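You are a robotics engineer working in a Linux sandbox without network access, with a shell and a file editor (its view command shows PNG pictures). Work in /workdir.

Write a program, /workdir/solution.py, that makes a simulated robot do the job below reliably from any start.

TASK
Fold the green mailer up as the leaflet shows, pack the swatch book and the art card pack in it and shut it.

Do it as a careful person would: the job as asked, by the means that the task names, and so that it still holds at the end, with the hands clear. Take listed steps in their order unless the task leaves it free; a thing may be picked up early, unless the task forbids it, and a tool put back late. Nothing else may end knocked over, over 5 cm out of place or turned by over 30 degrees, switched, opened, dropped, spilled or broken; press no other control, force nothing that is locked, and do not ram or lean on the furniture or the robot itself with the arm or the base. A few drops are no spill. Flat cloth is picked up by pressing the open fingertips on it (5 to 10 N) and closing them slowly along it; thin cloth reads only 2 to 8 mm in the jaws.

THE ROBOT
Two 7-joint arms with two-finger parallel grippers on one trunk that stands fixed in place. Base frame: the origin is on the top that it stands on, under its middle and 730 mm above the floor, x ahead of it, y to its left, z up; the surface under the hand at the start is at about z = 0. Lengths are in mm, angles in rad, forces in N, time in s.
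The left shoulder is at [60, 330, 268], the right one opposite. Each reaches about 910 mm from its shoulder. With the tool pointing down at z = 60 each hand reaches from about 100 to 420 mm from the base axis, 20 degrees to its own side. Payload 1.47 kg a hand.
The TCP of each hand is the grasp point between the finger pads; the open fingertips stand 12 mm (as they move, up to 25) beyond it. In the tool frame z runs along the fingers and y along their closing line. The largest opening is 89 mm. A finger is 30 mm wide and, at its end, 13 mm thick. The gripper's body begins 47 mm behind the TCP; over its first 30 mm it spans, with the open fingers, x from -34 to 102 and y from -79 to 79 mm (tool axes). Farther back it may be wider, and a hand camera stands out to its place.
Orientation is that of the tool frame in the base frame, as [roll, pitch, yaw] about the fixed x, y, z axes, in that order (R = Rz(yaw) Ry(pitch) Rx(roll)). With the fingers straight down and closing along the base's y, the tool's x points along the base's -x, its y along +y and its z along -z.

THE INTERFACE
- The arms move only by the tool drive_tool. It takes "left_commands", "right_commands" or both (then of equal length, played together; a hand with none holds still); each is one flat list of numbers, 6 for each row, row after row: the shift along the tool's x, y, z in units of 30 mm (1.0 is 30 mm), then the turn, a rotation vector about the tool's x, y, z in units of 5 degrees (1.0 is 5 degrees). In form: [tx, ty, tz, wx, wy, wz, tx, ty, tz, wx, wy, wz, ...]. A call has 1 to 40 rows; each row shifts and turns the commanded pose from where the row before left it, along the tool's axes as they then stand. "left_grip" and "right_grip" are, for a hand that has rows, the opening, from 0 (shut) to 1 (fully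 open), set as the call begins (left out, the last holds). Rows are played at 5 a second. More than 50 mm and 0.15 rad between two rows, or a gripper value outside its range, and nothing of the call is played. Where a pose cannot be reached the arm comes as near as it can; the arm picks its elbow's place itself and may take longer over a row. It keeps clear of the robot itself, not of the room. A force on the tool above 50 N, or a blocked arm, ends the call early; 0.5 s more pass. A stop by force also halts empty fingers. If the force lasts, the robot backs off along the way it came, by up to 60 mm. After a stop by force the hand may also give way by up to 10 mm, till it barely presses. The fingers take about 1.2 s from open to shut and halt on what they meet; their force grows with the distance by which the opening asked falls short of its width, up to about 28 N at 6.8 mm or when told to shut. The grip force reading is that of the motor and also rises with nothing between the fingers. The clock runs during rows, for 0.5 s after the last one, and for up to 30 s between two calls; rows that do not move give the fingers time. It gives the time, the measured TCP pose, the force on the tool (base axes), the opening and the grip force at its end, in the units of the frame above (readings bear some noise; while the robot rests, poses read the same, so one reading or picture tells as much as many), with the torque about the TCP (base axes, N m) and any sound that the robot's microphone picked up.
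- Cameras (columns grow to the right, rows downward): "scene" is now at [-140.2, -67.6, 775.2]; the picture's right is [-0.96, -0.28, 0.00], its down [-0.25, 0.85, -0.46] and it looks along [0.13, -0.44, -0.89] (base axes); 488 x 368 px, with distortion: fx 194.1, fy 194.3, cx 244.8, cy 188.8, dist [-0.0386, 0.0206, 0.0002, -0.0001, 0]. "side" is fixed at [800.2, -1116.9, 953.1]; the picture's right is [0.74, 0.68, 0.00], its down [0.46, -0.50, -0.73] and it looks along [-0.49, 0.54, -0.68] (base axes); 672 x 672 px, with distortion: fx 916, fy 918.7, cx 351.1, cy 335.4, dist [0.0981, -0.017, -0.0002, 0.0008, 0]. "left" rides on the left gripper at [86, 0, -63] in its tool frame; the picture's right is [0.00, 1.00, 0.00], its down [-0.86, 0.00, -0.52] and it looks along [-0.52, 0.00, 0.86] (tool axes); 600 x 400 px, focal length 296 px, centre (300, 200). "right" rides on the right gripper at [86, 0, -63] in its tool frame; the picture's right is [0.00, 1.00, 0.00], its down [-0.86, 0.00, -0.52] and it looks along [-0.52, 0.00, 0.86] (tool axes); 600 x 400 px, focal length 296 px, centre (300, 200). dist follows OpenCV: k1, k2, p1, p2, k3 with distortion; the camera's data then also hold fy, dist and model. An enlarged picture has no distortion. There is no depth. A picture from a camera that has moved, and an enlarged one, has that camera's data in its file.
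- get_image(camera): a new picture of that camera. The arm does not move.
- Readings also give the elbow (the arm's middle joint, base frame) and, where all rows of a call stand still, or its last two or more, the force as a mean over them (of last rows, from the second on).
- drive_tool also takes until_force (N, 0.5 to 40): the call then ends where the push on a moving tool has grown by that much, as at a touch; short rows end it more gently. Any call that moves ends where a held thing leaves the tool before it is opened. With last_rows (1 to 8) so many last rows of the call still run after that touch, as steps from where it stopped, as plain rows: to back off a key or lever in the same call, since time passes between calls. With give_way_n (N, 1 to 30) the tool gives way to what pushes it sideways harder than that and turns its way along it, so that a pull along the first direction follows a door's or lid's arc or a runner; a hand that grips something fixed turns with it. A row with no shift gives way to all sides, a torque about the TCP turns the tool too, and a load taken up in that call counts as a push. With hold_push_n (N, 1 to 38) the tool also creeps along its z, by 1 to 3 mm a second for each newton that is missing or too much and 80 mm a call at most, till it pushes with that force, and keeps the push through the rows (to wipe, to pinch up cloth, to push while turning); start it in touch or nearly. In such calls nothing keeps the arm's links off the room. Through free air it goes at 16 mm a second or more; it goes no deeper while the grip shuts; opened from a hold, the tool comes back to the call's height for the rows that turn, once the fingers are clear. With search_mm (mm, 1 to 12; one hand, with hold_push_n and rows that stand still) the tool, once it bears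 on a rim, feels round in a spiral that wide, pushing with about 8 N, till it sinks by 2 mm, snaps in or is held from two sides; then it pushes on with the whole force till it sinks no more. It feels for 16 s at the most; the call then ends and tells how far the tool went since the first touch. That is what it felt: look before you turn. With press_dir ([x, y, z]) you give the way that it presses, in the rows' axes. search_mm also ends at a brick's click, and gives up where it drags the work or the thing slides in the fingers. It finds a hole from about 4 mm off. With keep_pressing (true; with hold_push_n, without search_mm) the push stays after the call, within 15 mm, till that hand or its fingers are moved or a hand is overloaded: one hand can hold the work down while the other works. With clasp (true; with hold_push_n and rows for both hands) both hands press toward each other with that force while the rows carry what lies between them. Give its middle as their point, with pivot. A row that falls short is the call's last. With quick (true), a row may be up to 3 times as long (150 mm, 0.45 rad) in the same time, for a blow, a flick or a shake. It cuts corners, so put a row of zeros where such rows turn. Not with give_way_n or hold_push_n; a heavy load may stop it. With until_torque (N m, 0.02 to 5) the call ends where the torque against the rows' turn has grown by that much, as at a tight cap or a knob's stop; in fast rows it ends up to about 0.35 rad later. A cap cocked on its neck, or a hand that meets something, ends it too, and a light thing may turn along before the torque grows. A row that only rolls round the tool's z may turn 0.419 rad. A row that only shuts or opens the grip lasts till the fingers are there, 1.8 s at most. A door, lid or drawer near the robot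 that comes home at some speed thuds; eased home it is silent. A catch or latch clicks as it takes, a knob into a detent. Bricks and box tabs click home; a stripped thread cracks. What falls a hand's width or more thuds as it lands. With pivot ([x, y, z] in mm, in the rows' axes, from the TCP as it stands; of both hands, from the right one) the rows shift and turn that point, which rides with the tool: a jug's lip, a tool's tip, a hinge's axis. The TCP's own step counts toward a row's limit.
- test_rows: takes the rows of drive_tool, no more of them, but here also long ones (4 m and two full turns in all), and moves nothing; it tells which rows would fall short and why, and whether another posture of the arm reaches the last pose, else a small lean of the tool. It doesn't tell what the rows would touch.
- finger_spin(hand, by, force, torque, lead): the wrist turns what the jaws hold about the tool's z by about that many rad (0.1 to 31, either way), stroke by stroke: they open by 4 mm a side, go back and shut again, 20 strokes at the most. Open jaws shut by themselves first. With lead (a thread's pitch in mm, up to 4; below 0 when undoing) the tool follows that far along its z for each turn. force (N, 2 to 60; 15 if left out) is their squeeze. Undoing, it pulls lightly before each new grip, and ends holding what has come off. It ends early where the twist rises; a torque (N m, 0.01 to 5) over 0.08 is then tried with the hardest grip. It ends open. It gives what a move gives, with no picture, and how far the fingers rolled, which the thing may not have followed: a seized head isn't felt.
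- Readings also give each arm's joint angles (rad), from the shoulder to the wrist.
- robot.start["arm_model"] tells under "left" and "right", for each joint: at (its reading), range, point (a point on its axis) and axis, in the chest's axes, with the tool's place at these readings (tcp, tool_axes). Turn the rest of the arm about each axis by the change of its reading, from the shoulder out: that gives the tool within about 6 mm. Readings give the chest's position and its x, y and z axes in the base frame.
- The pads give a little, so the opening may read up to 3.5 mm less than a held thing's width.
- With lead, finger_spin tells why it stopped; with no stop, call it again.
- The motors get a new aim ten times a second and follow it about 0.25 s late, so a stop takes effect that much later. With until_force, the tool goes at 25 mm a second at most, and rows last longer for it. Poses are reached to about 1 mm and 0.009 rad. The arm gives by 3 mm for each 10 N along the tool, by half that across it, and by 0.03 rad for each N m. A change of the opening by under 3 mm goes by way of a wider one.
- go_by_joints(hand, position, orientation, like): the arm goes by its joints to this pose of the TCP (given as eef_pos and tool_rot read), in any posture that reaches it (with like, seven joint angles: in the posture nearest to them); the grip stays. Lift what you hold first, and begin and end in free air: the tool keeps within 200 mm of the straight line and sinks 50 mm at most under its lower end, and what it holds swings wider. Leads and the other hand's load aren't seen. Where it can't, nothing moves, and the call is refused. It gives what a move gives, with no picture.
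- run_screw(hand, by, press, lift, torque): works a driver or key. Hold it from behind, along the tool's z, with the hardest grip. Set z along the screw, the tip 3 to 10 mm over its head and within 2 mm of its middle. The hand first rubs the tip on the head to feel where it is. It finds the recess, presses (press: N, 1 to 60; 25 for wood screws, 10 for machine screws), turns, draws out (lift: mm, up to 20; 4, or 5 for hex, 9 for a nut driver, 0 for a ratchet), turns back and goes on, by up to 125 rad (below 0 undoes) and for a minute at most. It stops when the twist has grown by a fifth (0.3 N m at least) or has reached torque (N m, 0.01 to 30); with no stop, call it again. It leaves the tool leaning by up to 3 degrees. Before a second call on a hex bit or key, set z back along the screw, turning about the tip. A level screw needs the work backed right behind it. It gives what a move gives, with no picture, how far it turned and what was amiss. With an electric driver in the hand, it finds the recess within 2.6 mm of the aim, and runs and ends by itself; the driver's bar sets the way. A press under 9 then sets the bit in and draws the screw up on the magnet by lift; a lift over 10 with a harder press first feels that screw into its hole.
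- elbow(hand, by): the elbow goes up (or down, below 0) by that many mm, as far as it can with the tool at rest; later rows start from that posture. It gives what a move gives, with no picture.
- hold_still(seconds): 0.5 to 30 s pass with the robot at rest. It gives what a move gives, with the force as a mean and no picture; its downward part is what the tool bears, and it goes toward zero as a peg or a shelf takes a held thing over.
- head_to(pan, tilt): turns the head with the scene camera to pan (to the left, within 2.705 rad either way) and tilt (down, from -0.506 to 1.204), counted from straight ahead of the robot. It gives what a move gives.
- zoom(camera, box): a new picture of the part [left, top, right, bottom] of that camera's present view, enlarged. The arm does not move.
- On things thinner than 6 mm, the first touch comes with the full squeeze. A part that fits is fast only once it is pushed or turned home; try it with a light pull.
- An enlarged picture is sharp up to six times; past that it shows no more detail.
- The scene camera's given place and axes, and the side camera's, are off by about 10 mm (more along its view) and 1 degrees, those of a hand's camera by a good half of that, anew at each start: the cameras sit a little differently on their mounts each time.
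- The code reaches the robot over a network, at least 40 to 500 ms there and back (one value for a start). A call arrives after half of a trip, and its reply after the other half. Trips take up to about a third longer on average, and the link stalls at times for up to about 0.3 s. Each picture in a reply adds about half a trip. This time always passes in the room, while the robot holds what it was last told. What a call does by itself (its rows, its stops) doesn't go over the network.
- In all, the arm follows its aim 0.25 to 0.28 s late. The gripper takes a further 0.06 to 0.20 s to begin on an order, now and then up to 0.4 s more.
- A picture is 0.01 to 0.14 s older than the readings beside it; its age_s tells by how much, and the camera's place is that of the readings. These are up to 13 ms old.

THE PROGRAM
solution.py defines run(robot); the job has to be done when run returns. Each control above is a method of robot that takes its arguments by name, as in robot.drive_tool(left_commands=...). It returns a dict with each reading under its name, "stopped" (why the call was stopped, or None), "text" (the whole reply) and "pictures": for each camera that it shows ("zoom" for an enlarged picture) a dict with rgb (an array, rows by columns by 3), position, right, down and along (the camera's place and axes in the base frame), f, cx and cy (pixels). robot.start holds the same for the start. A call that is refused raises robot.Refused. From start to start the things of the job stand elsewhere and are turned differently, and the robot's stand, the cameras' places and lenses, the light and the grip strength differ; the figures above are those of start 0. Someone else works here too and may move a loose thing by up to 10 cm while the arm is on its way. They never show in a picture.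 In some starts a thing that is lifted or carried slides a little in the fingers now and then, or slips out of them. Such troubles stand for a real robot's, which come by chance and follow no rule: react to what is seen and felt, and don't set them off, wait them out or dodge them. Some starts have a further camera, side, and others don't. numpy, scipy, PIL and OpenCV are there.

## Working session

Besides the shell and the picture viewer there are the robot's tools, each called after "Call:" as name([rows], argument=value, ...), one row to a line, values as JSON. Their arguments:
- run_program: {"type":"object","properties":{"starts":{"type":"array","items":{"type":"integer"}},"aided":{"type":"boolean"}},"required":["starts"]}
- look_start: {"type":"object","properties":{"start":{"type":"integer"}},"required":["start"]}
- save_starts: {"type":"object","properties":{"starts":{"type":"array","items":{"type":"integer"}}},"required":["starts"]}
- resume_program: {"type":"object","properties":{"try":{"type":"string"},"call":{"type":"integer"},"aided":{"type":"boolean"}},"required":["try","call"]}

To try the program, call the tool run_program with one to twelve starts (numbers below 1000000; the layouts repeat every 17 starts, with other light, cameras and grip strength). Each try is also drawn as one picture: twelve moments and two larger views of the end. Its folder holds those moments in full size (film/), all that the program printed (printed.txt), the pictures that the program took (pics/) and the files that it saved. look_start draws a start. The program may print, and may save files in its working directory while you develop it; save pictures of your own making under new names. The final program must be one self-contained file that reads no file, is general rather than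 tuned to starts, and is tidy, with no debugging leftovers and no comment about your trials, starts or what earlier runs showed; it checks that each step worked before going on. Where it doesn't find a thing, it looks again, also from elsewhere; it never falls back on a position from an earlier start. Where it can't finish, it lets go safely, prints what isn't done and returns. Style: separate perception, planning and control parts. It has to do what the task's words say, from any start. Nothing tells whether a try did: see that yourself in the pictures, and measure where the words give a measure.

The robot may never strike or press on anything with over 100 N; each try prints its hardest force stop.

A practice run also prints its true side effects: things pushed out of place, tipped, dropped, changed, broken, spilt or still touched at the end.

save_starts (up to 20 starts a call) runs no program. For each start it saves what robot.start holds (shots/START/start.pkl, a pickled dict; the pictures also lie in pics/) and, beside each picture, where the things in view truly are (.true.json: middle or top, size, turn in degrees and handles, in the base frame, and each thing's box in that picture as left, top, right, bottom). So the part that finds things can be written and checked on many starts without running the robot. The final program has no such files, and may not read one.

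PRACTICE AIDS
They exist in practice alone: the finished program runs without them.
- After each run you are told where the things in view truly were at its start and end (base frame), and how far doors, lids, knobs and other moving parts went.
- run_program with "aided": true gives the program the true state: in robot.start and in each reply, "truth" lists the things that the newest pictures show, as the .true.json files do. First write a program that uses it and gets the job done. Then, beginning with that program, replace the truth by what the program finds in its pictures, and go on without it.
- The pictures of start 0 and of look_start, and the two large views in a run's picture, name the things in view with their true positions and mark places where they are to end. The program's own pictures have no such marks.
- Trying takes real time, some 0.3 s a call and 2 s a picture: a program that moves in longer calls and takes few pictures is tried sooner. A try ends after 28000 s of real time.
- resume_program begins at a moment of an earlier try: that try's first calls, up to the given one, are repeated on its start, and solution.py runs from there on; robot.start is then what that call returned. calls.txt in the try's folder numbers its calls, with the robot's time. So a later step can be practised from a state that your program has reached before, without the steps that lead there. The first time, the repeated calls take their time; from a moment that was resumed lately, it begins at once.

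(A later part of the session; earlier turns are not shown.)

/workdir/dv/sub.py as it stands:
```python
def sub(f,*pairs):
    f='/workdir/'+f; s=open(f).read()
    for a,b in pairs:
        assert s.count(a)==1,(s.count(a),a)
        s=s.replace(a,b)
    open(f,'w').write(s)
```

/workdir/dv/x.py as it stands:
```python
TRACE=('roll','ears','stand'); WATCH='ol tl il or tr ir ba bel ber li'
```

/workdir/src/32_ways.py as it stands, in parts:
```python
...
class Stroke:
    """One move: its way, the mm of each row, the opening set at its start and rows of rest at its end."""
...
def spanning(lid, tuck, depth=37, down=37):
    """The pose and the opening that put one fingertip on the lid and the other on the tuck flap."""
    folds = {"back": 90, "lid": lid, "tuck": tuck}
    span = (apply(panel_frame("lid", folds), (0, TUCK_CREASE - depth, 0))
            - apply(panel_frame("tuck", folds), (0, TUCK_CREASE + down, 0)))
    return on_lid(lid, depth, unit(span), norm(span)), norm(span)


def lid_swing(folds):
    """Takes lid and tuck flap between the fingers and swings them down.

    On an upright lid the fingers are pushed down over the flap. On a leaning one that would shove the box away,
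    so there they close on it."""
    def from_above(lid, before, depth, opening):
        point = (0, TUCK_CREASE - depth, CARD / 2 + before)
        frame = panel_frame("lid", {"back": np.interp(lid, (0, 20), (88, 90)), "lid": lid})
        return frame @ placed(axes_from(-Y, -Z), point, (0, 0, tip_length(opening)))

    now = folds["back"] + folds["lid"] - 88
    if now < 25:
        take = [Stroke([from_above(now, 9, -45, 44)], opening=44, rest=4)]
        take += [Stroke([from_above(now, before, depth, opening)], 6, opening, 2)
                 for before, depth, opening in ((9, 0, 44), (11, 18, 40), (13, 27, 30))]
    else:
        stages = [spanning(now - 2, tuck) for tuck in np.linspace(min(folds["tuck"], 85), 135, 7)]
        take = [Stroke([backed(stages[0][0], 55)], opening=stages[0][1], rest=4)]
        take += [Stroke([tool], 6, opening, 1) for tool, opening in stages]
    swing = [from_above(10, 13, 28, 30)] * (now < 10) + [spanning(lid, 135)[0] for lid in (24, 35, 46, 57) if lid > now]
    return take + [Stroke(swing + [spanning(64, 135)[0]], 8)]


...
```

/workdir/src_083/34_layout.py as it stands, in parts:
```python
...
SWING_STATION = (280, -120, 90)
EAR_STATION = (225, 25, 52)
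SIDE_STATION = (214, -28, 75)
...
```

```bash
cd /workdir && export OMP_NUM_THREADS=1 OPENBLAS_NUM_THREADS=1 && python3 - <<'E'
import sys; sys.path.insert(0,'dv')
from sub import sub
sub('src/32_ways.py',("""    swing = [from_above(10, 13, 28, 30)] * (now < 10) + [spanning(lid, 135)[0] for lid in (24, 35, 46, 57) if lid > now]
    return take + [Stroke(swing + [spanning(64, 135)[0]], 8)]""","""    swing = [from_above(10, 13, 28, 30)] if now < 10 else []
    swing += [spanning(lid, 135)[0] for lid in (24, 35, 46, 57) if lid > now]
    return take + [Stroke(swing + [spanning(64, 135)[0]], 8)]"""))
sub('src/34_layout.py',("EAR_STATION = (225, 25, 52)","EAR_STATION = (213, 25, 52)"))
E
cat dv/dry.py; (LIM=6 timeout 500 python3 dv/dry.py 7 > /tmp/d7.txt 2>&1 &) ; LIM=6 timeout 500 python3 dv/dry.py 6; sleep 5; cat /tmp/d7.txt
```

```text
"""kinematic dry run: python3 dv/dry.py layouts... ; env SET='NAME=val;..'"""
import sys,os; sys.path.insert(0,'/workdir/dv')
from tools import *
import numpy as np
S=build('59'); exec(os.environ.get('SET',''),S.__dict__)
from scipy.spatial.transform import Rotation as Rot
class Dry:
    class Refused(Exception): pass
    def __init__(s,k):
        s.start={a:b for a,b in start(k).items() if a!='pictures'}; s.r=dict(s.start); s.m={}; s.why={}; s.n=0
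    def put(s,arm,q):
        n=S.ARM_NAME[arm]; ax,p,_,pts=S.kinematics(arm,q[None]); s.r[n+'_joint angles']=q.tolist(); s.r[n+'_eef_pos']=p[0].tolist(); s.r[n+'_tool_rot']=Rot.from_matrix(ax[0]).as_euler('xyz').tolist()
        b=s.p.body; b.reading=s.r; room=S.Room(*b.balls(-arm),np.zeros((1,3))-500,900,b.opening(arm)); T=S.pose(ax[0],p[0])
        C=S.apply(T,np.vstack([S.block_corners(x) for x in S.hand_blocks(room.opening)])); c,r=S.arm_balls(arm,q[None])
        O=S.apply(S.inv(b.tool(-arm)),C)
        for k,v in dict(leaf=min(S.stand_gap(C[None],np.zeros(len(C)),room)[0],S.stand_gap(c,r,room)[0]),arm=S.arm_margin(arm,q[None],room)[0],mast=S.capsule_gap(C[None],0,S.MAST+[S.column(1),S.column(-1)])[0],
            other=min(S.block_distance(O,S.hand_blocks(b.opening(-arm))).min(),S.ball_gap(C[None],0,room.other_centres[:-10],room.other_radii[:-10])[0]),wide=465-max(abs(C[:,1]).max(),(abs(c[0,:,1])+r).max())).items():
            if v<s.m.get(k,999):
                s.m[k]=v; s.why[k]=f"{n[0]}{p[0].round().astype(int).tolist()}".replace(' ','')+(min(terms(S,arm,q[None],room).items(),key=lambda t:t[1][0])[0] +str(q.round(1)).replace('  ',' ') if k=='arm' else '')
    def rep(s,stopped=None,text=''): s.n+=1; return {**s.r,'stopped':stopped,'text':text}
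    def drive_tool(s,until_force=None,**kw):
        for arm,n in S.ARM_NAME.items():
            if n+'_commands' not in kw: continue
            if n+'_grip' in kw: s.r[n+'_width']=max(kw[n+'_grip']*89,s.inhand)
            P=s.p.body.aim[arm].copy(); q=np.array(s.r[n+'_joint angles']); rows=np.reshape(kw[n+'_commands'],(-1,6))
            if until_force in(4,8) and s.inhand>3: until_force=None
            if until_force: rows=rows[:len(rows)*6//11+1]
            for r in rows:
                P=P@S.pose(Rot.from_rotvec(np.radians(r[3:]*5)).as_matrix(),r[:3]*30); q,left=S.converge(arm,q[None],P,3); q=q[0]
                if np.abs(r).max()>0: s.put(arm,q)
            f=-s.p.mailer.frame[:3,1]*5 if s.p.mailer else np.zeros(3); s.r[n+'_ft_force']=[f[0],f[1],30]
        return s.rep('as was asked' if until_force else None,'heard: click, click')
    inhand=3
    def go_by_joints(s,hand,position,orientation,like):
        arm=1 if hand=='left' else -1; q0=np.array(s.r[hand+'_joint angles'])
        for t in np.linspace(0,1,9)[1:]: s.put(arm,q0+t*(np.array(like)-q0))
        return s.rep()
    def hold_still(s,seconds): return s.rep()
def dry(k,only=None):
    R=Dry(k); p=R.p=S.Packer(R); T=truth0(k); sg=p.sight; out=[]
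    def survey():
        f=lambda t:S.flat_pose(*t['centre'][:2],t['yaw'])
        sg.mailer=S.Mailer(f(T['green mailer']),dict.fromkeys(S.FOLDS,np.float64(0))); sg.items={n:f(T[n]) for n in S.ITEMS}
    def look(name,arm): R.inhand=52
    sg.table_views=sg.mailer_views=lambda:[]; sg.find_missing=lambda v:(survey(),sg.missing.clear()); sg.observe=lambda drift:sg.mailer.folds.update({n:np.float64(a) for n,a in sg.mailer.folds.items()}); sg.look_at_item=look; sg.look_at_held=lambda n,a,g:g; sg.calibrate=lambda *a:True; sg.confirm=sg.follow=lambda *a:None; p.body.look=lambda n:None; sg.look_in_box=lambda n:S.inv(sg.mailer.frame)@sg.items[n]
    raw=S.plan_transfer.raw if hasattr(S.plan_transfer,'raw') else S.plan_transfer
    def pt(*a,**kw):
        t=raw(*a,**kw)
        if sys._getframe(2).f_code.co_name=='quality': return t
        if t.margin<float(os.environ.get('EX',-999)): print(k,R.step,a[0],round(t.margin)); explain(S,*a); sys.stdout.flush()
        R.m['plan']=min(R.m.get('plan',999),t.margin); return t
    pt.raw=raw; S.plan_transfer=pt
    for name,f,_ in p.steps():
        R.m={}; R.inhand=3; R.step=name; t=time.time(); err=''
        try: f()
        except S.Trouble as e: err='TROUBLE '+str(e)
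        bad=' '.join(f"{a}={b:.0f}{R.why.get(a,'') if WHY else ''}" for a,b in R.m.items() if b<LIM)
        if (bad or err) and not name.startswith('find'): out.append(f"{k:2} {name[:24]:24} {bad} {err}".replace("'",''))
        if err or name.startswith(STOP): break
    return out+[f'{k:2} side {p.side} calls {R.n}']
WHY=os.environ.get('WHY','1')=='1'; LIM=float(os.environ.get('LIM',5)); STOP=os.environ.get('STOP','zz')
if __name__=='__main__':
    from multiprocessing import Pool
    with Pool(os.cpu_count()) as P:
        for o in P.map(dry,[int(a) for a in sys.argv[1:]] or range(17)): print('\n'.join(o))
 6 put the things aside     wide=-24r[317,-279,141] 
 6 bring the blank before t wide=2r[368,-167,348] 
 6 raise the front wall     plan=3 leaf=-2l[354,29,28] arm=3r[185,-36,20]own[ 0.6 -0.  0.7 2.9 1.  0.1 1.7] wide=3r[185,-36,140] 
 6 crease the back wall     leaf=-1l[338,177,48] mast=-8r[187,18,69] 
 6 stand the long walls up  plan=-19 leaf=-16r[387,98,51] arm=-12r[1,130,96]mast[-0.2 -0.6 1.8 2.2 0.7 0.9 -2. ] mast=6r[90,40,194] 
 6 fold the right ears in   plan=-17 leaf=-4r[350,-60,45] 
 6 fold the left ears in    leaf=-1l[348,63,47] 
 6 pack the swatch book     wide=-72r[308,-415,69] 
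 6 side -1 calls 307
```

```bash
cd /workdir && sleep 45; cat /tmp/d7.txt; echo "TRACE=('shut',); WATCH='li tf tu ba fr wl wr'; TRIES=4" > dv/x.py; sh mk dv/aided.py dv/x.py; python3 -c "import solution"
```

```text
 7 put the things aside     wide=-6r[301,-102,273] plan=-3 
 7 raise the front wall     leaf=4l[345,55,28] wide=3r[195,-48,140] 
 7 crease the back wall     plan=6 leaf=-1r[338,-177,48] mast=-8l[187,-18,69] 
 7 stand the long walls up  plan=-19 leaf=-16l[387,-98,51] arm=-12l[1,-130,96]mast[-0.2 -0.6 1.8 2.2 0.7 0.9 -2. ] mast=6l[90,-40,194] 
 7 fold the left ears in    plan=-17 leaf=-4l[350,60,45] 
 7 fold the right ears in   leaf=-1r[348,-63,47] 
 7 pack the swatch book     arm=4r[265,-294,61]q4[-0.2 -0.6 0.4 3.  0.4 0.8 0.5] wide=-137r[286,-490,61] plan=3 
 7 side 1 calls 320
```

Call:
run_program(starts=[7,1,3,4,6,9], aided=true)

```text
start 7: the program ran to its end; ended at 861 s after 493 calls; force stops 0; side effects: none; picture: runs/084_start7/film.png
truly, at the start (base frame, mm): green mailer middle [214.0, -49.0, 2.0], turned 119.0 degrees; swatch book middle [284.0, -487.0, 9.0], turned -60.0 degrees; green mailer inside top [211.0, -51.0, 3.0], turned 119.0 degrees; art card pack middle [18.0, 129.0, 9.0], turned 39.0 degrees; pan tray leaflet middle [-206.0, -840.0, 393.0], turned -90.0 degrees; green mailer left front ear middle [340.0, -103.0, 2.0], turned to -0.0 degrees (shut 90.0, open 0.0); green mailer front wall middle [287.0, -8.0, 2.0], turned to 0.0 degrees (shut 90.0, open 0.0); green mailer left outer wall middle [272.0, -153.0, 2.0], turned to -0.0 degrees (shut 90.0, open 0.0); green mailer left wall top middle [289.0, -182.0, 2.0], turned to 0.0 degrees (shut 90.0, open 0.0); green mailer left inner wall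 middle [305.0, -211.0, 2.0], turned to 0.0 degrees (shut 90.0, open 0.0); green mailer right front ear middle [233.0, 86.0, 2.0], turned to -0.0 degrees (shut 90.0, open 0.0)
truly, at the end (base frame, mm): green mailer middle [251.0, -77.0, 2.0], turned 90.0 degrees; swatch book middle [249.0, -41.0, 12.0], turned 1.0 degrees; green mailer inside top [247.0, -77.0, 3.0], turned 90.0 degrees; art card pack middle [250.0, -111.0, 12.0], turned 0.0 degrees; green mailer left wall top middle [252.0, -163.0, 62.0], turned to 92.9 degrees (shut 90.0, open 0.0); green mailer lid middle [251.0, -77.0, 60.0], turned to 91.3 degrees (shut 90.0, open 0.0); green mailer left front ear middle [284.0, -162.0, 33.0], turned to 89.4 degrees (shut 90.0, open 0.0); green mailer left lid wing middle [251.0, -155.0, 38.0], turned to 89.0 degrees (shut 90.0, open 0.0); green mailer left outer wall middle [252.0, -166.0, 32.0], turned to 89.6 degrees (shut 90.0, open 0.0); green mailer left inner wall middle [252.0, -159.0, 32.0], turned to 86.5 degrees (shut 90.0, open 0.0); green mailer front wall middle [308.0, -77.0, 32.0], turned to 84.8 degrees (shut 90.0, open 0.0); green mailer tuck flap middle [303.0, -77.0, 31.0], turned to 88.2 degrees (shut 90.0, open 0.0); green mailer left back ear middle [222.0, -162.0, 30.0], turned to 89.5 degrees (shut 90.0, open 0.0); green mailer right wall top middle [251.0, 8.0, 62.0], turned to 93.6 degrees (shut 90.0, open 0.0); green mailer right front ear middle [284.0, 8.0, 33.0], turned to 89.4 degrees (shut 90.0, open 0.0); green mailer back wall middle [198.0, -77.0, 32.0], turned to 91.3 degrees (shut 90.0, open 0.0)
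truly, parts that move: green mailer left front ear turns from 90 (shut) to 0 (open) degrees: -0 at the start, -4.3 to 168.5 on the way, 89.4 at the end; green mailer front wall turns from 90 (shut) to 0 (open) degrees: 0 at the start, 0 to 137.8 on the way, 84.8 at the end; green mailer left outer wall turns from 90 (shut) to 0 (open) degrees: -0 at the start, -0 to 90.4 on the way, 89.6 at the end; green mailer left wall top turns from 90 (shut) to 0 (open) degrees: 0 at the start, -0.6 to 97.6 on the way, 92.9 at the end; green mailer left inner wall turns from 90 (shut) to 0 (open) degrees: 0 at the start, 0 to 108.9 on the way, 86.5 at the end; green mailer right front ear turns from 90 (shut) to 0 (open) degrees: -0 at the start, -4.3 to 170.8 on the way, 89.4 at the end; green mailer left lid wing turns from 90 (shut) to 0 (open) degrees: 0 at the start, 0 to 167 on the way, 89 at the end; green mailer left back ear turns from 90 (shut) to 0 (open) degrees: 0 at the start, -40.5 to 172 on the way, 89.5 at the end
The mailer is folded, packed and shut.
1840s 493 calls cpu 146

start 1: the program ran to its end; ended at 1079 s after 586 calls; force stops 0; side effects: none; picture: runs/084_start1/film.png
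truly, at the start (base frame, mm): green mailer middle [318.0, -295.0, 2.0], turned 88.0 degrees; swatch book middle [184.0, -553.0, 9.0], turned 160.0 degrees; green mailer inside top [314.0, -295.0, 3.0], turned 88.0 degrees; art card pack middle [190.0, 22.0, 9.0], turned 139.0 degrees; green mailer right front ear middle [404.0, -189.0, 2.0], turned to -0.0 degrees (shut 90.0, open 0.0); green mailer right inner wall middle [324.0, -109.0, 2.0], turned to 0.0 degrees (shut 90.0, open 0.0); green mailer right wall top middle [323.0, -143.0, 2.0], turned to 0.0 degrees (shut 90.0, open 0.0); green mailer right outer wall middle [322.0, -176.0, 2.0], turned to -0.0 degrees (shut 90.0, open 0.0); green mailer front wall middle [402.0, -298.0, 2.0], turned to -0.0 degrees (shut 90.0, open 0.0); green mailer right back ear middle [238.0, -184.0, 2.0], turned to 0.0 degrees (shut 90.0, open 0.0); mailer leaflet middle [-138.0, -410.0, 133.0], turned 88.0 degrees
truly, at the end (base frame, mm): green mailer middle [246.0, -77.0, 2.0], turned 90.0 degrees; swatch book middle [241.0, -40.0, 12.0], turned 180.0 degrees; green mailer inside top [242.0, -77.0, 3.0], turned 90.0 degrees; art card pack middle [242.0, -112.0, 12.0], turned 180.0 degrees; green mailer left wall top middle [246.0, -162.0, 62.0], turned to 92.5 degrees (shut 90.0, open 0.0); green mailer lid middle [246.0, -77.0, 60.0], turned to 91.2 degrees (shut 90.0, open 0.0); green mailer left front ear middle [279.0, -162.0, 33.0], turned to 89.4 degrees (shut 90.0, open 0.0); green mailer left lid wing middle [245.0, -154.0, 38.0], turned to 89.0 degrees (shut 90.0, open 0.0); green mailer left outer wall middle [246.0, -165.0, 32.0], turned to 89.6 degrees (shut 90.0, open 0.0); green mailer left inner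 wall middle [246.0, -158.0, 32.0], turned to 86.9 degrees (shut 90.0, open 0.0); green mailer front wall middle [303.0, -77.0, 32.0], turned to 84.8 degrees (shut 90.0, open 0.0); green mailer tuck flap middle [298.0, -77.0, 31.0], turned to 88.2 degrees (shut 90.0, open 0.0); green mailer left back ear middle [216.0, -162.0, 30.0], turned to 89.5 degrees (shut 90.0, open 0.0); green mailer right wall top middle [246.0, 8.0, 62.0], turned to 92.1 degrees (shut 90.0, open 0.0); green mailer right front ear middle [279.0, 8.0, 33.0], turned to 89.4 degrees (shut 90.0, open 0.0); green mailer back wall middle [193.0, -77.0, 32.0], turned to 91.3 degrees (shut 90.0, open 0.0)
truly, parts that move: green mailer right front ear turns from 90 (shut) to 0 (open) degrees: -0 at the start, -3.3 to 172 on the way, 89.4 at the end; green mailer right inner wall turns from 90 (shut) to 0 (open) degrees: 0 at the start, 0 to 107 on the way, 87.2 at the end; green mailer right wall top turns from 90 (shut) to 0 (open) degrees: 0 at the start, -0.1 to 99 on the way, 92.1 at the end; green mailer right outer wall turns from 90 (shut) to 0 (open) degrees: -0 at the start, -0 to 90.5 on the way, 89.6 at the end; green mailer front wall turns from 90 (shut) to 0 (open) degrees: -0 at the start, -0 to 137.9 on the way, 84.8 at the end; green mailer right back ear turns from 90 (shut) to 0 (open) degrees: 0 at the start, -47 to 171.8 on the way, 89.5 at the end; green mailer left back ear turns from 90 (shut) to 0 (open) degrees: 0 at the start, -47 to 172 on the way, 89.5 at the end; green mailer left lid wing turns from 90 (shut) to 0 (open) degrees: 0 at the start, 0 to 166.8 on the way, 89 at the end
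Trying to pack the swatch book: the swatch book has been moved.
The mailer is folded, packed and shut.
2036s 586 calls cpu 143

start 3: the program ran to its end; ended at 1173 s after 630 calls; force stops 0; side effects: none; picture: runs/084_start3/film.png
truly, at the start (base frame, mm): green mailer middle [265.0, -272.0, 2.0], turned 84.0 degrees; swatch book middle [247.0, -612.0, 9.0], turned -96.0 degrees; green mailer inside top [261.0, -271.0, 3.0], turned 84.0 degrees; art card pack middle [94.0, -49.0, 9.0], turned 80.0 degrees; green mailer right front ear middle [359.0, -173.0, 2.0], turned to -0.0 degrees (shut 90.0, open 0.0); green mailer right inner wall middle [285.0, -87.0, 2.0], turned to 0.0 degrees (shut 90.0, open 0.0); green mailer right wall top middle [281.0, -120.0, 2.0], turned to 0.0 degrees (shut 90.0, open 0.0); green mailer right outer wall middle [278.0, -154.0, 2.0], turned to -0.0 degrees (shut 90.0, open 0.0); green mailer front wall middle [349.0, -281.0, 2.0], turned to -0.0 degrees (shut 90.0, open 0.0); green mailer right back ear middle [194.0, -155.0, 2.0], turned to 0.0 degrees (shut 90.0, open 0.0); green mailer back wall middle [181.0, -263.0, 2.0], turned to -0.0 degrees (shut 90.0, open 0.0); green mailer left front ear middle [336.0, -389.0, 2.0], turned to -0.0 degrees (shut 90.0, open 0.0); green mailer right lid wing middle [109.0, -155.0, 2.0], turned to 0.0 degrees (shut 90.0, open 0.0); green mailer left outer wall middle [252.0, -390.0, 2.0], turned to -0.0 degrees (shut 90.0, open 0.0)
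truly, at the end (base frame, mm): green mailer middle [209.0, -78.0, 2.0], turned 89.0 degrees; swatch book middle [208.0, -42.0, 12.0], turned 0.0 degrees; green mailer inside top [205.0, -78.0, 3.0], turned 89.0 degrees; art card pack middle [207.0, -118.0, 12.0], turned 179.0 degrees; green mailer left wall top middle [208.0, -164.0, 62.0], turned to 92.4 degrees (shut 90.0, open 0.0); green mailer left front ear middle [241.0, -164.0, 33.0], turned to 89.4 degrees (shut 90.0, open 0.0); green mailer lid middle [209.0, -78.0, 62.0], turned to 89.8 degrees (shut 90.0, open 0.0); green mailer left lid wing middle [208.0, -156.0, 39.0], turned to 89.0 degrees (shut 90.0, open 0.0); green mailer tuck flap middle [261.0, -79.0, 34.0], turned to 89.6 degrees (shut 90.0, open 0.0); green mailer front wall middle [266.0, -79.0, 32.0], turned to 85.2 degrees (shut 90.0, open 0.0); green mailer left outer wall middle [208.0, -167.0, 32.0], turned to 89.6 degrees (shut 90.0, open 0.0); green mailer left inner wall middle [208.0, -160.0, 32.0], turned to 86.9 degrees (shut 90.0, open 0.0); green mailer left back ear middle [179.0, -163.0, 30.0], turned to 89.5 degrees (shut 90.0, open 0.0); green mailer right wall top middle [210.0, 7.0, 62.0], turned to 92.7 degrees (shut 90.0, open 0.0); green mailer right front ear middle [243.0, 6.0, 33.0], turned to 89.4 degrees (shut 90.0, open 0.0); green mailer right lid wing middle [210.0, -1.0, 39.0], turned to 89.0 degrees (shut 90.0, open 0.0)
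truly, parts that move: green mailer right front ear turns from 90 (shut) to 0 (open) degrees: -0 at the start, -3.5 to 170.3 on the way, 89.4 at the end; green mailer right inner wall turns from 90 (shut) to 0 (open) degrees: 0 at the start, 0 to 107.8 on the way, 86.6 at the end; green mailer right wall top turns from 90 (shut) to 0 (open) degrees: 0 at the start, -0.1 to 99.9 on the way, 92.7 at the end; green mailer right outer wall turns from 90 (shut) to 0 (open) degrees: -0 at the start, -0 to 90.4 on the way, 89.6 at the end; green mailer front wall turns from 90 (shut) to 0 (open) degrees: -0 at the start, -0 to 138.9 on the way, 85.2 at the end; green mailer right back ear turns from 90 (shut) to 0 (open) degrees: 0 at the start, -50.1 to 172 on the way, 89.5 at the end; green mailer back wall turns from 90 (shut) to 0 (open) degrees: -0 at the start, -0 to 155.5 on the way, 91.3 at the end; green mailer left front ear turns from 90 (shut) to 0 (open) degrees: -0 at the start, -3.5 to 170.9 on the way, 89.4 at the end
Trying to pack the swatch book: the swatch book has been moved.
Trying to pack the art card pack: stopped in row 11 (right hand): the held thing left the tool.
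Trying to shut the lid: the lid panel stands at 63 degrees.
The mailer is folded, packed and shut.
2221s 630 calls cpu 171

start 4: the program ran to its end; ended at 1313 s after 708 calls; force stops 0; side effects: none; picture: runs/084_start4/film.png
truly, at the start (base frame, mm): green mailer middle [75.0, -149.0, 2.0], turned -166.0 degrees; swatch book middle [200.0, -546.0, 9.0], turned 40.0 degrees; green mailer inside top [76.0, -153.0, 3.0], turned -166.0 degrees; art card pack middle [144.0, 44.0, 9.0], turned 12.0 degrees; green mailer left inner wall middle [256.0, -104.0, 2.0], turned to 0.0 degrees (shut 90.0, open 0.0); green mailer left wall top middle [223.0, -112.0, 2.0], turned to 0.0 degrees (shut 90.0, open 0.0); green mailer left outer wall middle [191.0, -120.0, 2.0], turned to -0.0 degrees (shut 90.0, open 0.0); green mailer left front ear middle [160.0, -42.0, 2.0], turned to -0.0 degrees (shut 90.0, open 0.0); green mailer left back ear middle [201.0, -204.0, 2.0], turned to 0.0 degrees (shut 90.0, open 0.0); green mailer tuck flap middle [135.0, -389.0, 2.0], turned to -0.0 degrees (shut 90.0, open 0.0)
truly, at the end (base frame, mm): green mailer middle [244.0, -74.0, 2.0], turned 90.0 degrees; swatch book middle [244.0, -38.0, 12.0], turned 0.0 degrees; green mailer inside top [240.0, -74.0, 3.0], turned 90.0 degrees; art card pack middle [242.0, -109.0, 12.0], turned 179.0 degrees; green mailer left wall top middle [244.0, -159.0, 62.0], turned to 93.1 degrees (shut 90.0, open 0.0); green mailer lid middle [244.0, -74.0, 60.0], turned to 91.2 degrees (shut 90.0, open 0.0); green mailer left front ear middle [276.0, -160.0, 32.0], turned to 89.5 degrees (shut 90.0, open 0.0); green mailer left lid wing middle [243.0, -152.0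, 38.0], turned to 89.0 degrees (shut 90.0, open 0.0); green mailer left outer wall middle [244.0, -163.0, 32.0], turned to 89.6 degrees (shut 90.0, open 0.0); green mailer left inner wall middle [244.0, -156.0, 32.0], turned to 86.2 degrees (shut 90.0, open 0.0); green mailer front wall middle [300.0, -74.0, 32.0], turned to 86.8 degrees (shut 90.0, open 0.0); green mailer tuck flap middle [296.0, -74.0, 31.0], turned to 88.3 degrees (shut 90.0, open 0.0); green mailer left back ear middle [214.0, -159.0, 30.0], turned to 89.5 degrees (shut 90.0, open 0.0); green mailer right wall top middle [244.0, 11.0, 62.0], turned to 92.2 degrees (shut 90.0, open 0.0); green mailer right front ear middle [276.0, 11.0, 32.0], turned to 89.4 degrees (shut 90.0, open 0.0); green mailer back wall middle [191.0, -74.0, 32.0], turned to 91.3 degrees (shut 90.0, open 0.0)
truly, parts that move: green mailer left inner wall turns from 90 (shut) to 0 (open) degrees: 0 at the start, 0 to 109.7 on the way, 86.2 at the end; green mailer left wall top turns from 90 (shut) to 0 (open) degrees: 0 at the start, -0.6 to 97.5 on the way, 93.1 at the end; green mailer left outer wall turns from 90 (shut) to 0 (open) degrees: -0 at the start, -1.8 to 90.4 on the way, 89.6 at the end; green mailer left front ear turns from 90 (shut) to 0 (open) degrees: -0 at the start, -4 to 171.7 on the way, 89.5 at the end; green mailer left back ear turns from 90 (shut) to 0 (open) degrees: 0 at the start, -46.6 to 172 on the way, 89.5 at the end; green mailer tuck flap turns from 90 (shut) to 0 (open) degrees: -0 at the start, -0 to 137.9 on the way, 88.3 at the end; green mailer left lid wing turns from 90 (shut) to 0 (open) degrees: 0 at the start, 0 to 170.6 on the way, 89 at the end; green mailer lid turns from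 90 (shut) to 0 (open) degrees: -0 at the start, -11.6 to 91.3 on the way, 91.2 at the end
Trying to pack the swatch book: the swatch book has been moved.
The mailer is folded, packed and shut.
2486s 708 calls cpu 220

start 6: the program ran to its end; ended at 736 s after 382 calls; force stops 0; side effects: none; picture: runs/084_start6/film.png
truly, at the start (base frame, mm): green mailer middle [265.0, -9.0, 2.0], turned 92.0 degrees; swatch book middle [246.0, -392.0, 9.0], turned 88.0 degrees; green mailer inside top [261.0, -9.0, 3.0], turned 92.0 degrees; art card pack middle [262.0, 266.0, 9.0], turned 38.0 degrees; green mailer right front ear middle [344.0, 104.0, 2.0], turned to -0.0 degrees (shut 90.0, open 0.0); green mailer front wall middle [349.0, -5.0, 2.0], turned to -0.0 degrees (shut 90.0, open 0.0); green mailer right outer wall middle [260.0, 110.0, 2.0], turned to -0.0 degrees (shut 90.0, open 0.0); green mailer right wall top middle [259.0, 144.0, 2.0], turned to 0.0 degrees (shut 90.0, open 0.0); green mailer right inner wall middle [257.0, 177.0, 2.0], turned to 0.0 degrees (shut 90.0, open 0.0); green mailer left front ear middle [353.0, -114.0, 2.0], turned to -0.0 degrees (shut 90.0, open 0.0); green mailer left inner wall middle [273.0, -195.0, 2.0], turned to 0.0 degrees (shut 90.0, open 0.0); green mailer right back ear middle [178.0, 96.0, 2.0], turned to 0.0 degrees (shut 90.0, open 0.0); green mailer left wall top middle [272.0, -161.0, 2.0], turned to 0.0 degrees (shut 90.0, open 0.0); green mailer back wall middle [181.0, -12.0, 2.0], turned to -0.0 degrees (shut 90.0, open 0.0); green mailer left outer wall middle [271.0, -128.0, 2.0], turned to -0.0 degrees (shut 90.0, open 0.0); green mailer left back ear middle [187.0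, -121.0, 2.0], turned to 0.0 degrees (shut 90.0, open 0.0)
truly, at the end (base frame, mm): green mailer middle [211.0, 26.0, 2.0], turned 106.0 degrees; swatch book middle [246.0, -392.0, 9.0], turned 88.0 degrees; green mailer inside top [207.0, 25.0, 3.0], turned 106.0 degrees; art card pack middle [257.0, -290.0, 9.0], turned 180.0 degrees; green mailer tuck flap middle [161.0, 12.0, 194.0], turned to 0.8 degrees (shut 90.0, open 0.0); green mailer left lid wing middle [188.0, -83.0, 115.0], turned to 11.1 degrees (shut 90.0, open 0.0); green mailer left inner wall middle [240.0, -79.0, 63.0], turned to 70.0 degrees (shut 90.0, open 0.0); green mailer right lid wing middle [130.0, 107.0, 115.0], turned to 0.1 degrees (shut 90.0, open 0.0); green mailer left wall top middle [247.0, -104.0, 45.0], turned to 38.9 degrees (shut 90.0, open 0.0); green mailer right front ear middle [243.0, 148.0, 29.0], turned to -0.8 degrees (shut 90.0, open 0.0); green mailer lid middle [157.0, 11.0, 115.0], turned to 6.6 degrees (shut 90.0, open 0.0); green mailer left front ear middle [274.0, -45.0, 37.0], turned to 89.0 degrees (shut 90.0, open 0.0); green mailer front wall middle [273.0, 44.0, 30.0], turned to 70.3 degrees (shut 90.0, open 0.0); green mailer left outer wall middle [241.0, -81.0, 22.0], turned to 40.8 degrees (shut 90.0, open 0.0); green mailer left back ear middle [202.0, -64.0, 32.0], turned to 91.1 degrees (shut 90.0, open 0.0); green mailer right outer wall middle [179.0, 141.0, 2.0], turned to 0.5 degrees (shut 90.0, open 0.0)
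truly, parts that move: green mailer right front ear turns from 90 (shut) to 0 (open) degrees: -0 at the start, -2.5 to -0 on the way, -0.8 at the end; green mailer front wall turns from 90 (shut) to 0 (open) degrees: -0 at the start, -0 to 136.8 on the way, 70.3 at the end; green mailer right outer wall turns from 90 (shut) to 0 (open) degrees: -0 at the start, -0.1 to 2.7 on the way, 0.5 at the end; green mailer right wall top turns from 90 (shut) to 0 (open) degrees: 0 at the start, -0.6 to 2.5 on the way, 0.9 at the end; green mailer right inner wall turns from 90 (shut) to 0 (open) degrees: 0 at the start, 0 to 1.8 on the way, 1 at the end; green mailer left front ear turns from 90 (shut) to 0 (open) degrees: -0 at the start, -2.5 to 170.4 on the way, 89 at the end; green mailer left inner wall turns from 90 (shut) to 0 (open) degrees: 0 at the start, 0 to 118 on the way, 70 at the end; green mailer right back ear turns from 90 (shut) to 0 (open) degrees: 0 at the start, -54.8 to 0.2 on the way, -21.9 at the end
Trying to roll the right side in: the outer right panel stands at 41 degrees.
Trying to roll the right side in: the outer right panel stands at 41 degrees.
Trying to roll the right side in: the outer right panel stands at 41 degrees.
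Trying to roll the right side in: the outer right panel stands at 41 degrees.
Not done: roll the right side in; fold the left ears in; raise the left side flap; roll the left side in; pack the swatch book; pack the art
1494s 382 calls cpu 114

start 9: the program ran to its end; ended at 1015 s after 524 calls; force stops 0; side effects: none; picture: runs/084_start9/film.png
truly, at the start (base frame, mm): green mailer middle [256.0, -192.0, 2.0], turned 78.0 degrees; swatch book middle [104.0, -594.0, 9.0], turned 49.0 degrees; green mailer inside top [253.0, -191.0, 3.0], turned 78.0 degrees; art card pack middle [38.0, 115.0, 9.0], turned 46.0 degrees; green mailer right front ear middle [360.0, -102.0, 2.0], turned to -0.0 degrees (shut 90.0, open 0.0); green mailer right inner wall middle [294.0, -10.0, 2.0], turned to 0.0 degrees (shut 90.0, open 0.0); green mailer right wall top middle [287.0, -42.0, 2.0], turned to 0.0 degrees (shut 90.0, open 0.0); green mailer right outer wall middle [281.0, -75.0, 2.0], turned to -0.0 degrees (shut 90.0, open 0.0); green mailer front wall middle [339.0, -209.0, 2.0], turned to 0.0 degrees (shut 90.0, open 0.0); pan tray leaflet middle [-206.0, -940.0, 393.0], turned -90.0 degrees; green mailer right back ear middle [197.0, -69.0, 2.0], turned to 0.0 degrees (shut 90.0, open 0.0); green mailer left front ear middle [316.0, -315.0, 2.0], turned to -0.0 degrees (shut 90.0, open 0.0); green mailer back wall middle [174.0, -175.0, 2.0], turned to -0.0 degrees (shut 90.0, open 0.0); green mailer left outer wall middle [232.0, -308.0, 2.0], turned to -0.0 degrees (shut 90.0, open 0.0); easel leaflet middle [-206.0, -940.0, 83.0], turned -90.0 degrees; green mailer right lid wing middle [112.0, -61.0, 2.0], turned to 0.0 degrees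 (shut 90.0, open 0.0)
truly, at the end (base frame, mm): green mailer middle [240.0, -75.0, 2.0], turned 90.0 degrees; swatch book middle [235.0, -34.0, 12.0], turned -179.0 degrees; green mailer inside top [236.0, -75.0, 3.0], turned 90.0 degrees; art card pack middle [238.0, -111.0, 12.0], turned 0.0 degrees; green mailer left wall top middle [241.0, -160.0, 62.0], turned to 92.3 degrees (shut 90.0, open 0.0); green mailer left front ear middle [274.0, -159.0, 33.0], turned to 89.4 degrees (shut 90.0, open 0.0); green mailer lid middle [240.0, -75.0, 60.0], turned to 91.3 degrees (shut 90.0, open 0.0); green mailer left lid wing middle [240.0, -152.0, 38.0], turned to 89.0 degrees (shut 90.0, open 0.0); green mailer left outer wall middle [241.0, -163.0, 32.0], turned to 89.6 degrees (shut 90.0, open 0.0); green mailer left inner wall middle [241.0, -156.0, 32.0], turned to 87.0 degrees (shut 90.0, open 0.0); green mailer front wall middle [297.0, -74.0, 32.0], turned to 84.8 degrees (shut 90.0, open 0.0); green mailer tuck flap middle [292.0, -74.0, 31.0], turned to 88.2 degrees (shut 90.0, open 0.0); green mailer left back ear middle [211.0, -160.0, 30.0], turned to 89.5 degrees (shut 90.0, open 0.0); green mailer right wall top middle [240.0, 11.0, 62.0], turned to 92.2 degrees (shut 90.0, open 0.0); green mailer right front ear middle [273.0, 11.0, 33.0], turned to 89.4 degrees (shut 90.0, open 0.0); green mailer back wall middle [187.0, -75.0, 32.0], turned to 91.3 degrees (shut 90.0, open 0.0)
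truly, parts that move: green mailer right front ear turns from 90 (shut) to 0 (open) degrees: -0 at the start, -4.1 to 171.7 on the way, 89.4 at the end; green mailer right inner wall turns from 90 (shut) to 0 (open) degrees: 0 at the start, 0 to 109.1 on the way, 87.1 at the end; green mailer right wall top turns from 90 (shut) to 0 (open) degrees: 0 at the start, -0.1 to 98.2 on the way, 92.2 at the end; green mailer right outer wall turns from 90 (shut) to 0 (open) degrees: -0 at the start, -0 to 90.5 on the way, 89.6 at the end; green mailer front wall turns from 90 (shut) to 0 (open) degrees: 0 at the start, 0 to 137.3 on the way, 84.8 at the end; green mailer right back ear turns from 90 (shut) to 0 (open) degrees: 0 at the start, -50.9 to 172 on the way, 89.5 at the end; green mailer left front ear turns from 90 (shut) to 0 (open) degrees: -0 at the start, -4.1 to 169.6 on the way, 89.4 at the end; green mailer back wall turns from 90 (shut) to 0 (open) degrees: -0 at the start, -0 to 155.8 on the way, 91.3 at the end
The mailer is folded, packed and shut.
1991s 524 calls cpu 146
```

```bash
cd /workdir; cp -r src src_084; sh lg 084_start6 220; for s in 7 1 3 4 9; do echo $s; grep "^==" runs/084_start$s/log.txt | grep -E "stand|ears|raise the (l|r)|roll" | head -4 | cut -c4-200; done
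```

```text
runs/084_start6
s0 @0 find the mailer and th F1 (265,-9,92)  
s1 @13 put the things aside F1 (265,-9,92)  
s2 @30 bring the blank before F11 (221,0,93)  
s3 @58 check the cameras on t F1 (221,-0,93)  
s4 @67 raise the front wall F34 (219,0,94) fr70 
s5 @94 crease the back wall F20 (264,119,91) fr43 ba30 
s6 @123 stand the long walls u F28 (258,119,89) li7 fr70 ba88 bel-29 
s7 @160 fold the right ears in F2 (213,-26,128) fr87 ba76 bel-22 fer89 li6 ber91 
s8 @185 raise the right side f F2 (215,29,105) fr87 ba76 bel-22 fer89 li6 ber91 or39 
s9 @199 roll the right side in F27 (215,28,105) fr88 ba82 bel-22 fer89 li5 ber91 ir64 TROUBLE the outer right panel stands at 41 degrees v55
s10 @243 roll the right side in F33 (214,28,105) fr88 ba86 bel-22 fer89 li6 ber91 ir68 TROUBLE the outer right panel stands at 41 degrees v67
s11 @293 roll the right side in F29 (214,27,105) fr88 ba86 bel-22 li7 fer89 ber91 ir69 TROUBLE the outer right panel stands at 41 degrees v79
s12 @339 roll the right side in F31 (213,27,105) fr88 ba86 bel-22 fer89 li7 ber91 ir70 TROUBLE the outer right panel stands at 41 degrees v91
7
s6 @128 stand the long walls u F30 (257,-123,91) fr70 ba85 ber-19 
s7 @165 fold the left ears in F2 (213,26,52) fr88 ba70 ber-14 fel88 bel90 
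s8 @189 raise the left side fl F1 (215,-28,75) fr88 ba71 ber-14 fel88 bel89 ol38 
s9 @203 roll the left side in F29 (215,-28,75) fr88 ba85 ber-14 fel90 il85 tl94 
1
s6 @197 stand the long walls u F30 (259,-119,91) li3 fr70 ba87 ber-24 
s7 @233 fold the left ears in F8 (213,24,52) fr88 ba72 fel90 ber-17 li2 bel91 
s8 @257 raise the left side fl F5 (214,-28,75) fr88 ba75 fel90 ber-18 li2 bel91 ol41 
s9 @271 roll the left side in F37 (213,-29,75) fr88 ba87 ber-18 fel90 li3 il86 tl93 ol90 
3
s6 @171 stand the long walls u F31 (261,-125,90) fr72 ba88 ber-26 
s7 @208 fold the left ears in F5 (213,26,52) fr88 ba75 ber-20 fel89 bel91 
s8 @232 raise the left side fl F2 (213,-28,75) fr88 ba75 ber-19 fel89 bel91 ol38 
s9 @246 roll the left side in F34 (212,-28,75) fr88 ba87 ber-20 fel90 il86 tl93 ol90 
4
s6 @330 stand the long walls u F29 (258,-120,91) fr70 ba87 ber-24 
s7 @366 fold the left ears in F7 (215,27,52) fr88 ba74 ber-18 fel89 bel90 
s8 @390 raise the left side fl F5 (215,-27,75) fr88 ba75 ber-19 fel89 bel90 ol38 
s9 @404 roll the left side in F30 (215,-28,75) fr88 ba86 ber-19 fel89 il86 tl93 
9
s6 @158 stand the long walls u F28 (257,-120,91) li6 fr70 ba89 ber-27 
s7 @195 fold the left ears in F5 (212,25,52) fr88 ba75 fel90 ber-20 li5 bel91 
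s8 @219 raise the left side fl F4 (215,-27,75) fr88 ba76 fel90 ber-20 li5 bel91 ol37 
s9 @233 roll the left side in F32 (216,-28,75) fr88 ba86 ber-20 fel89 li6 il86 tl93 ol90 
```

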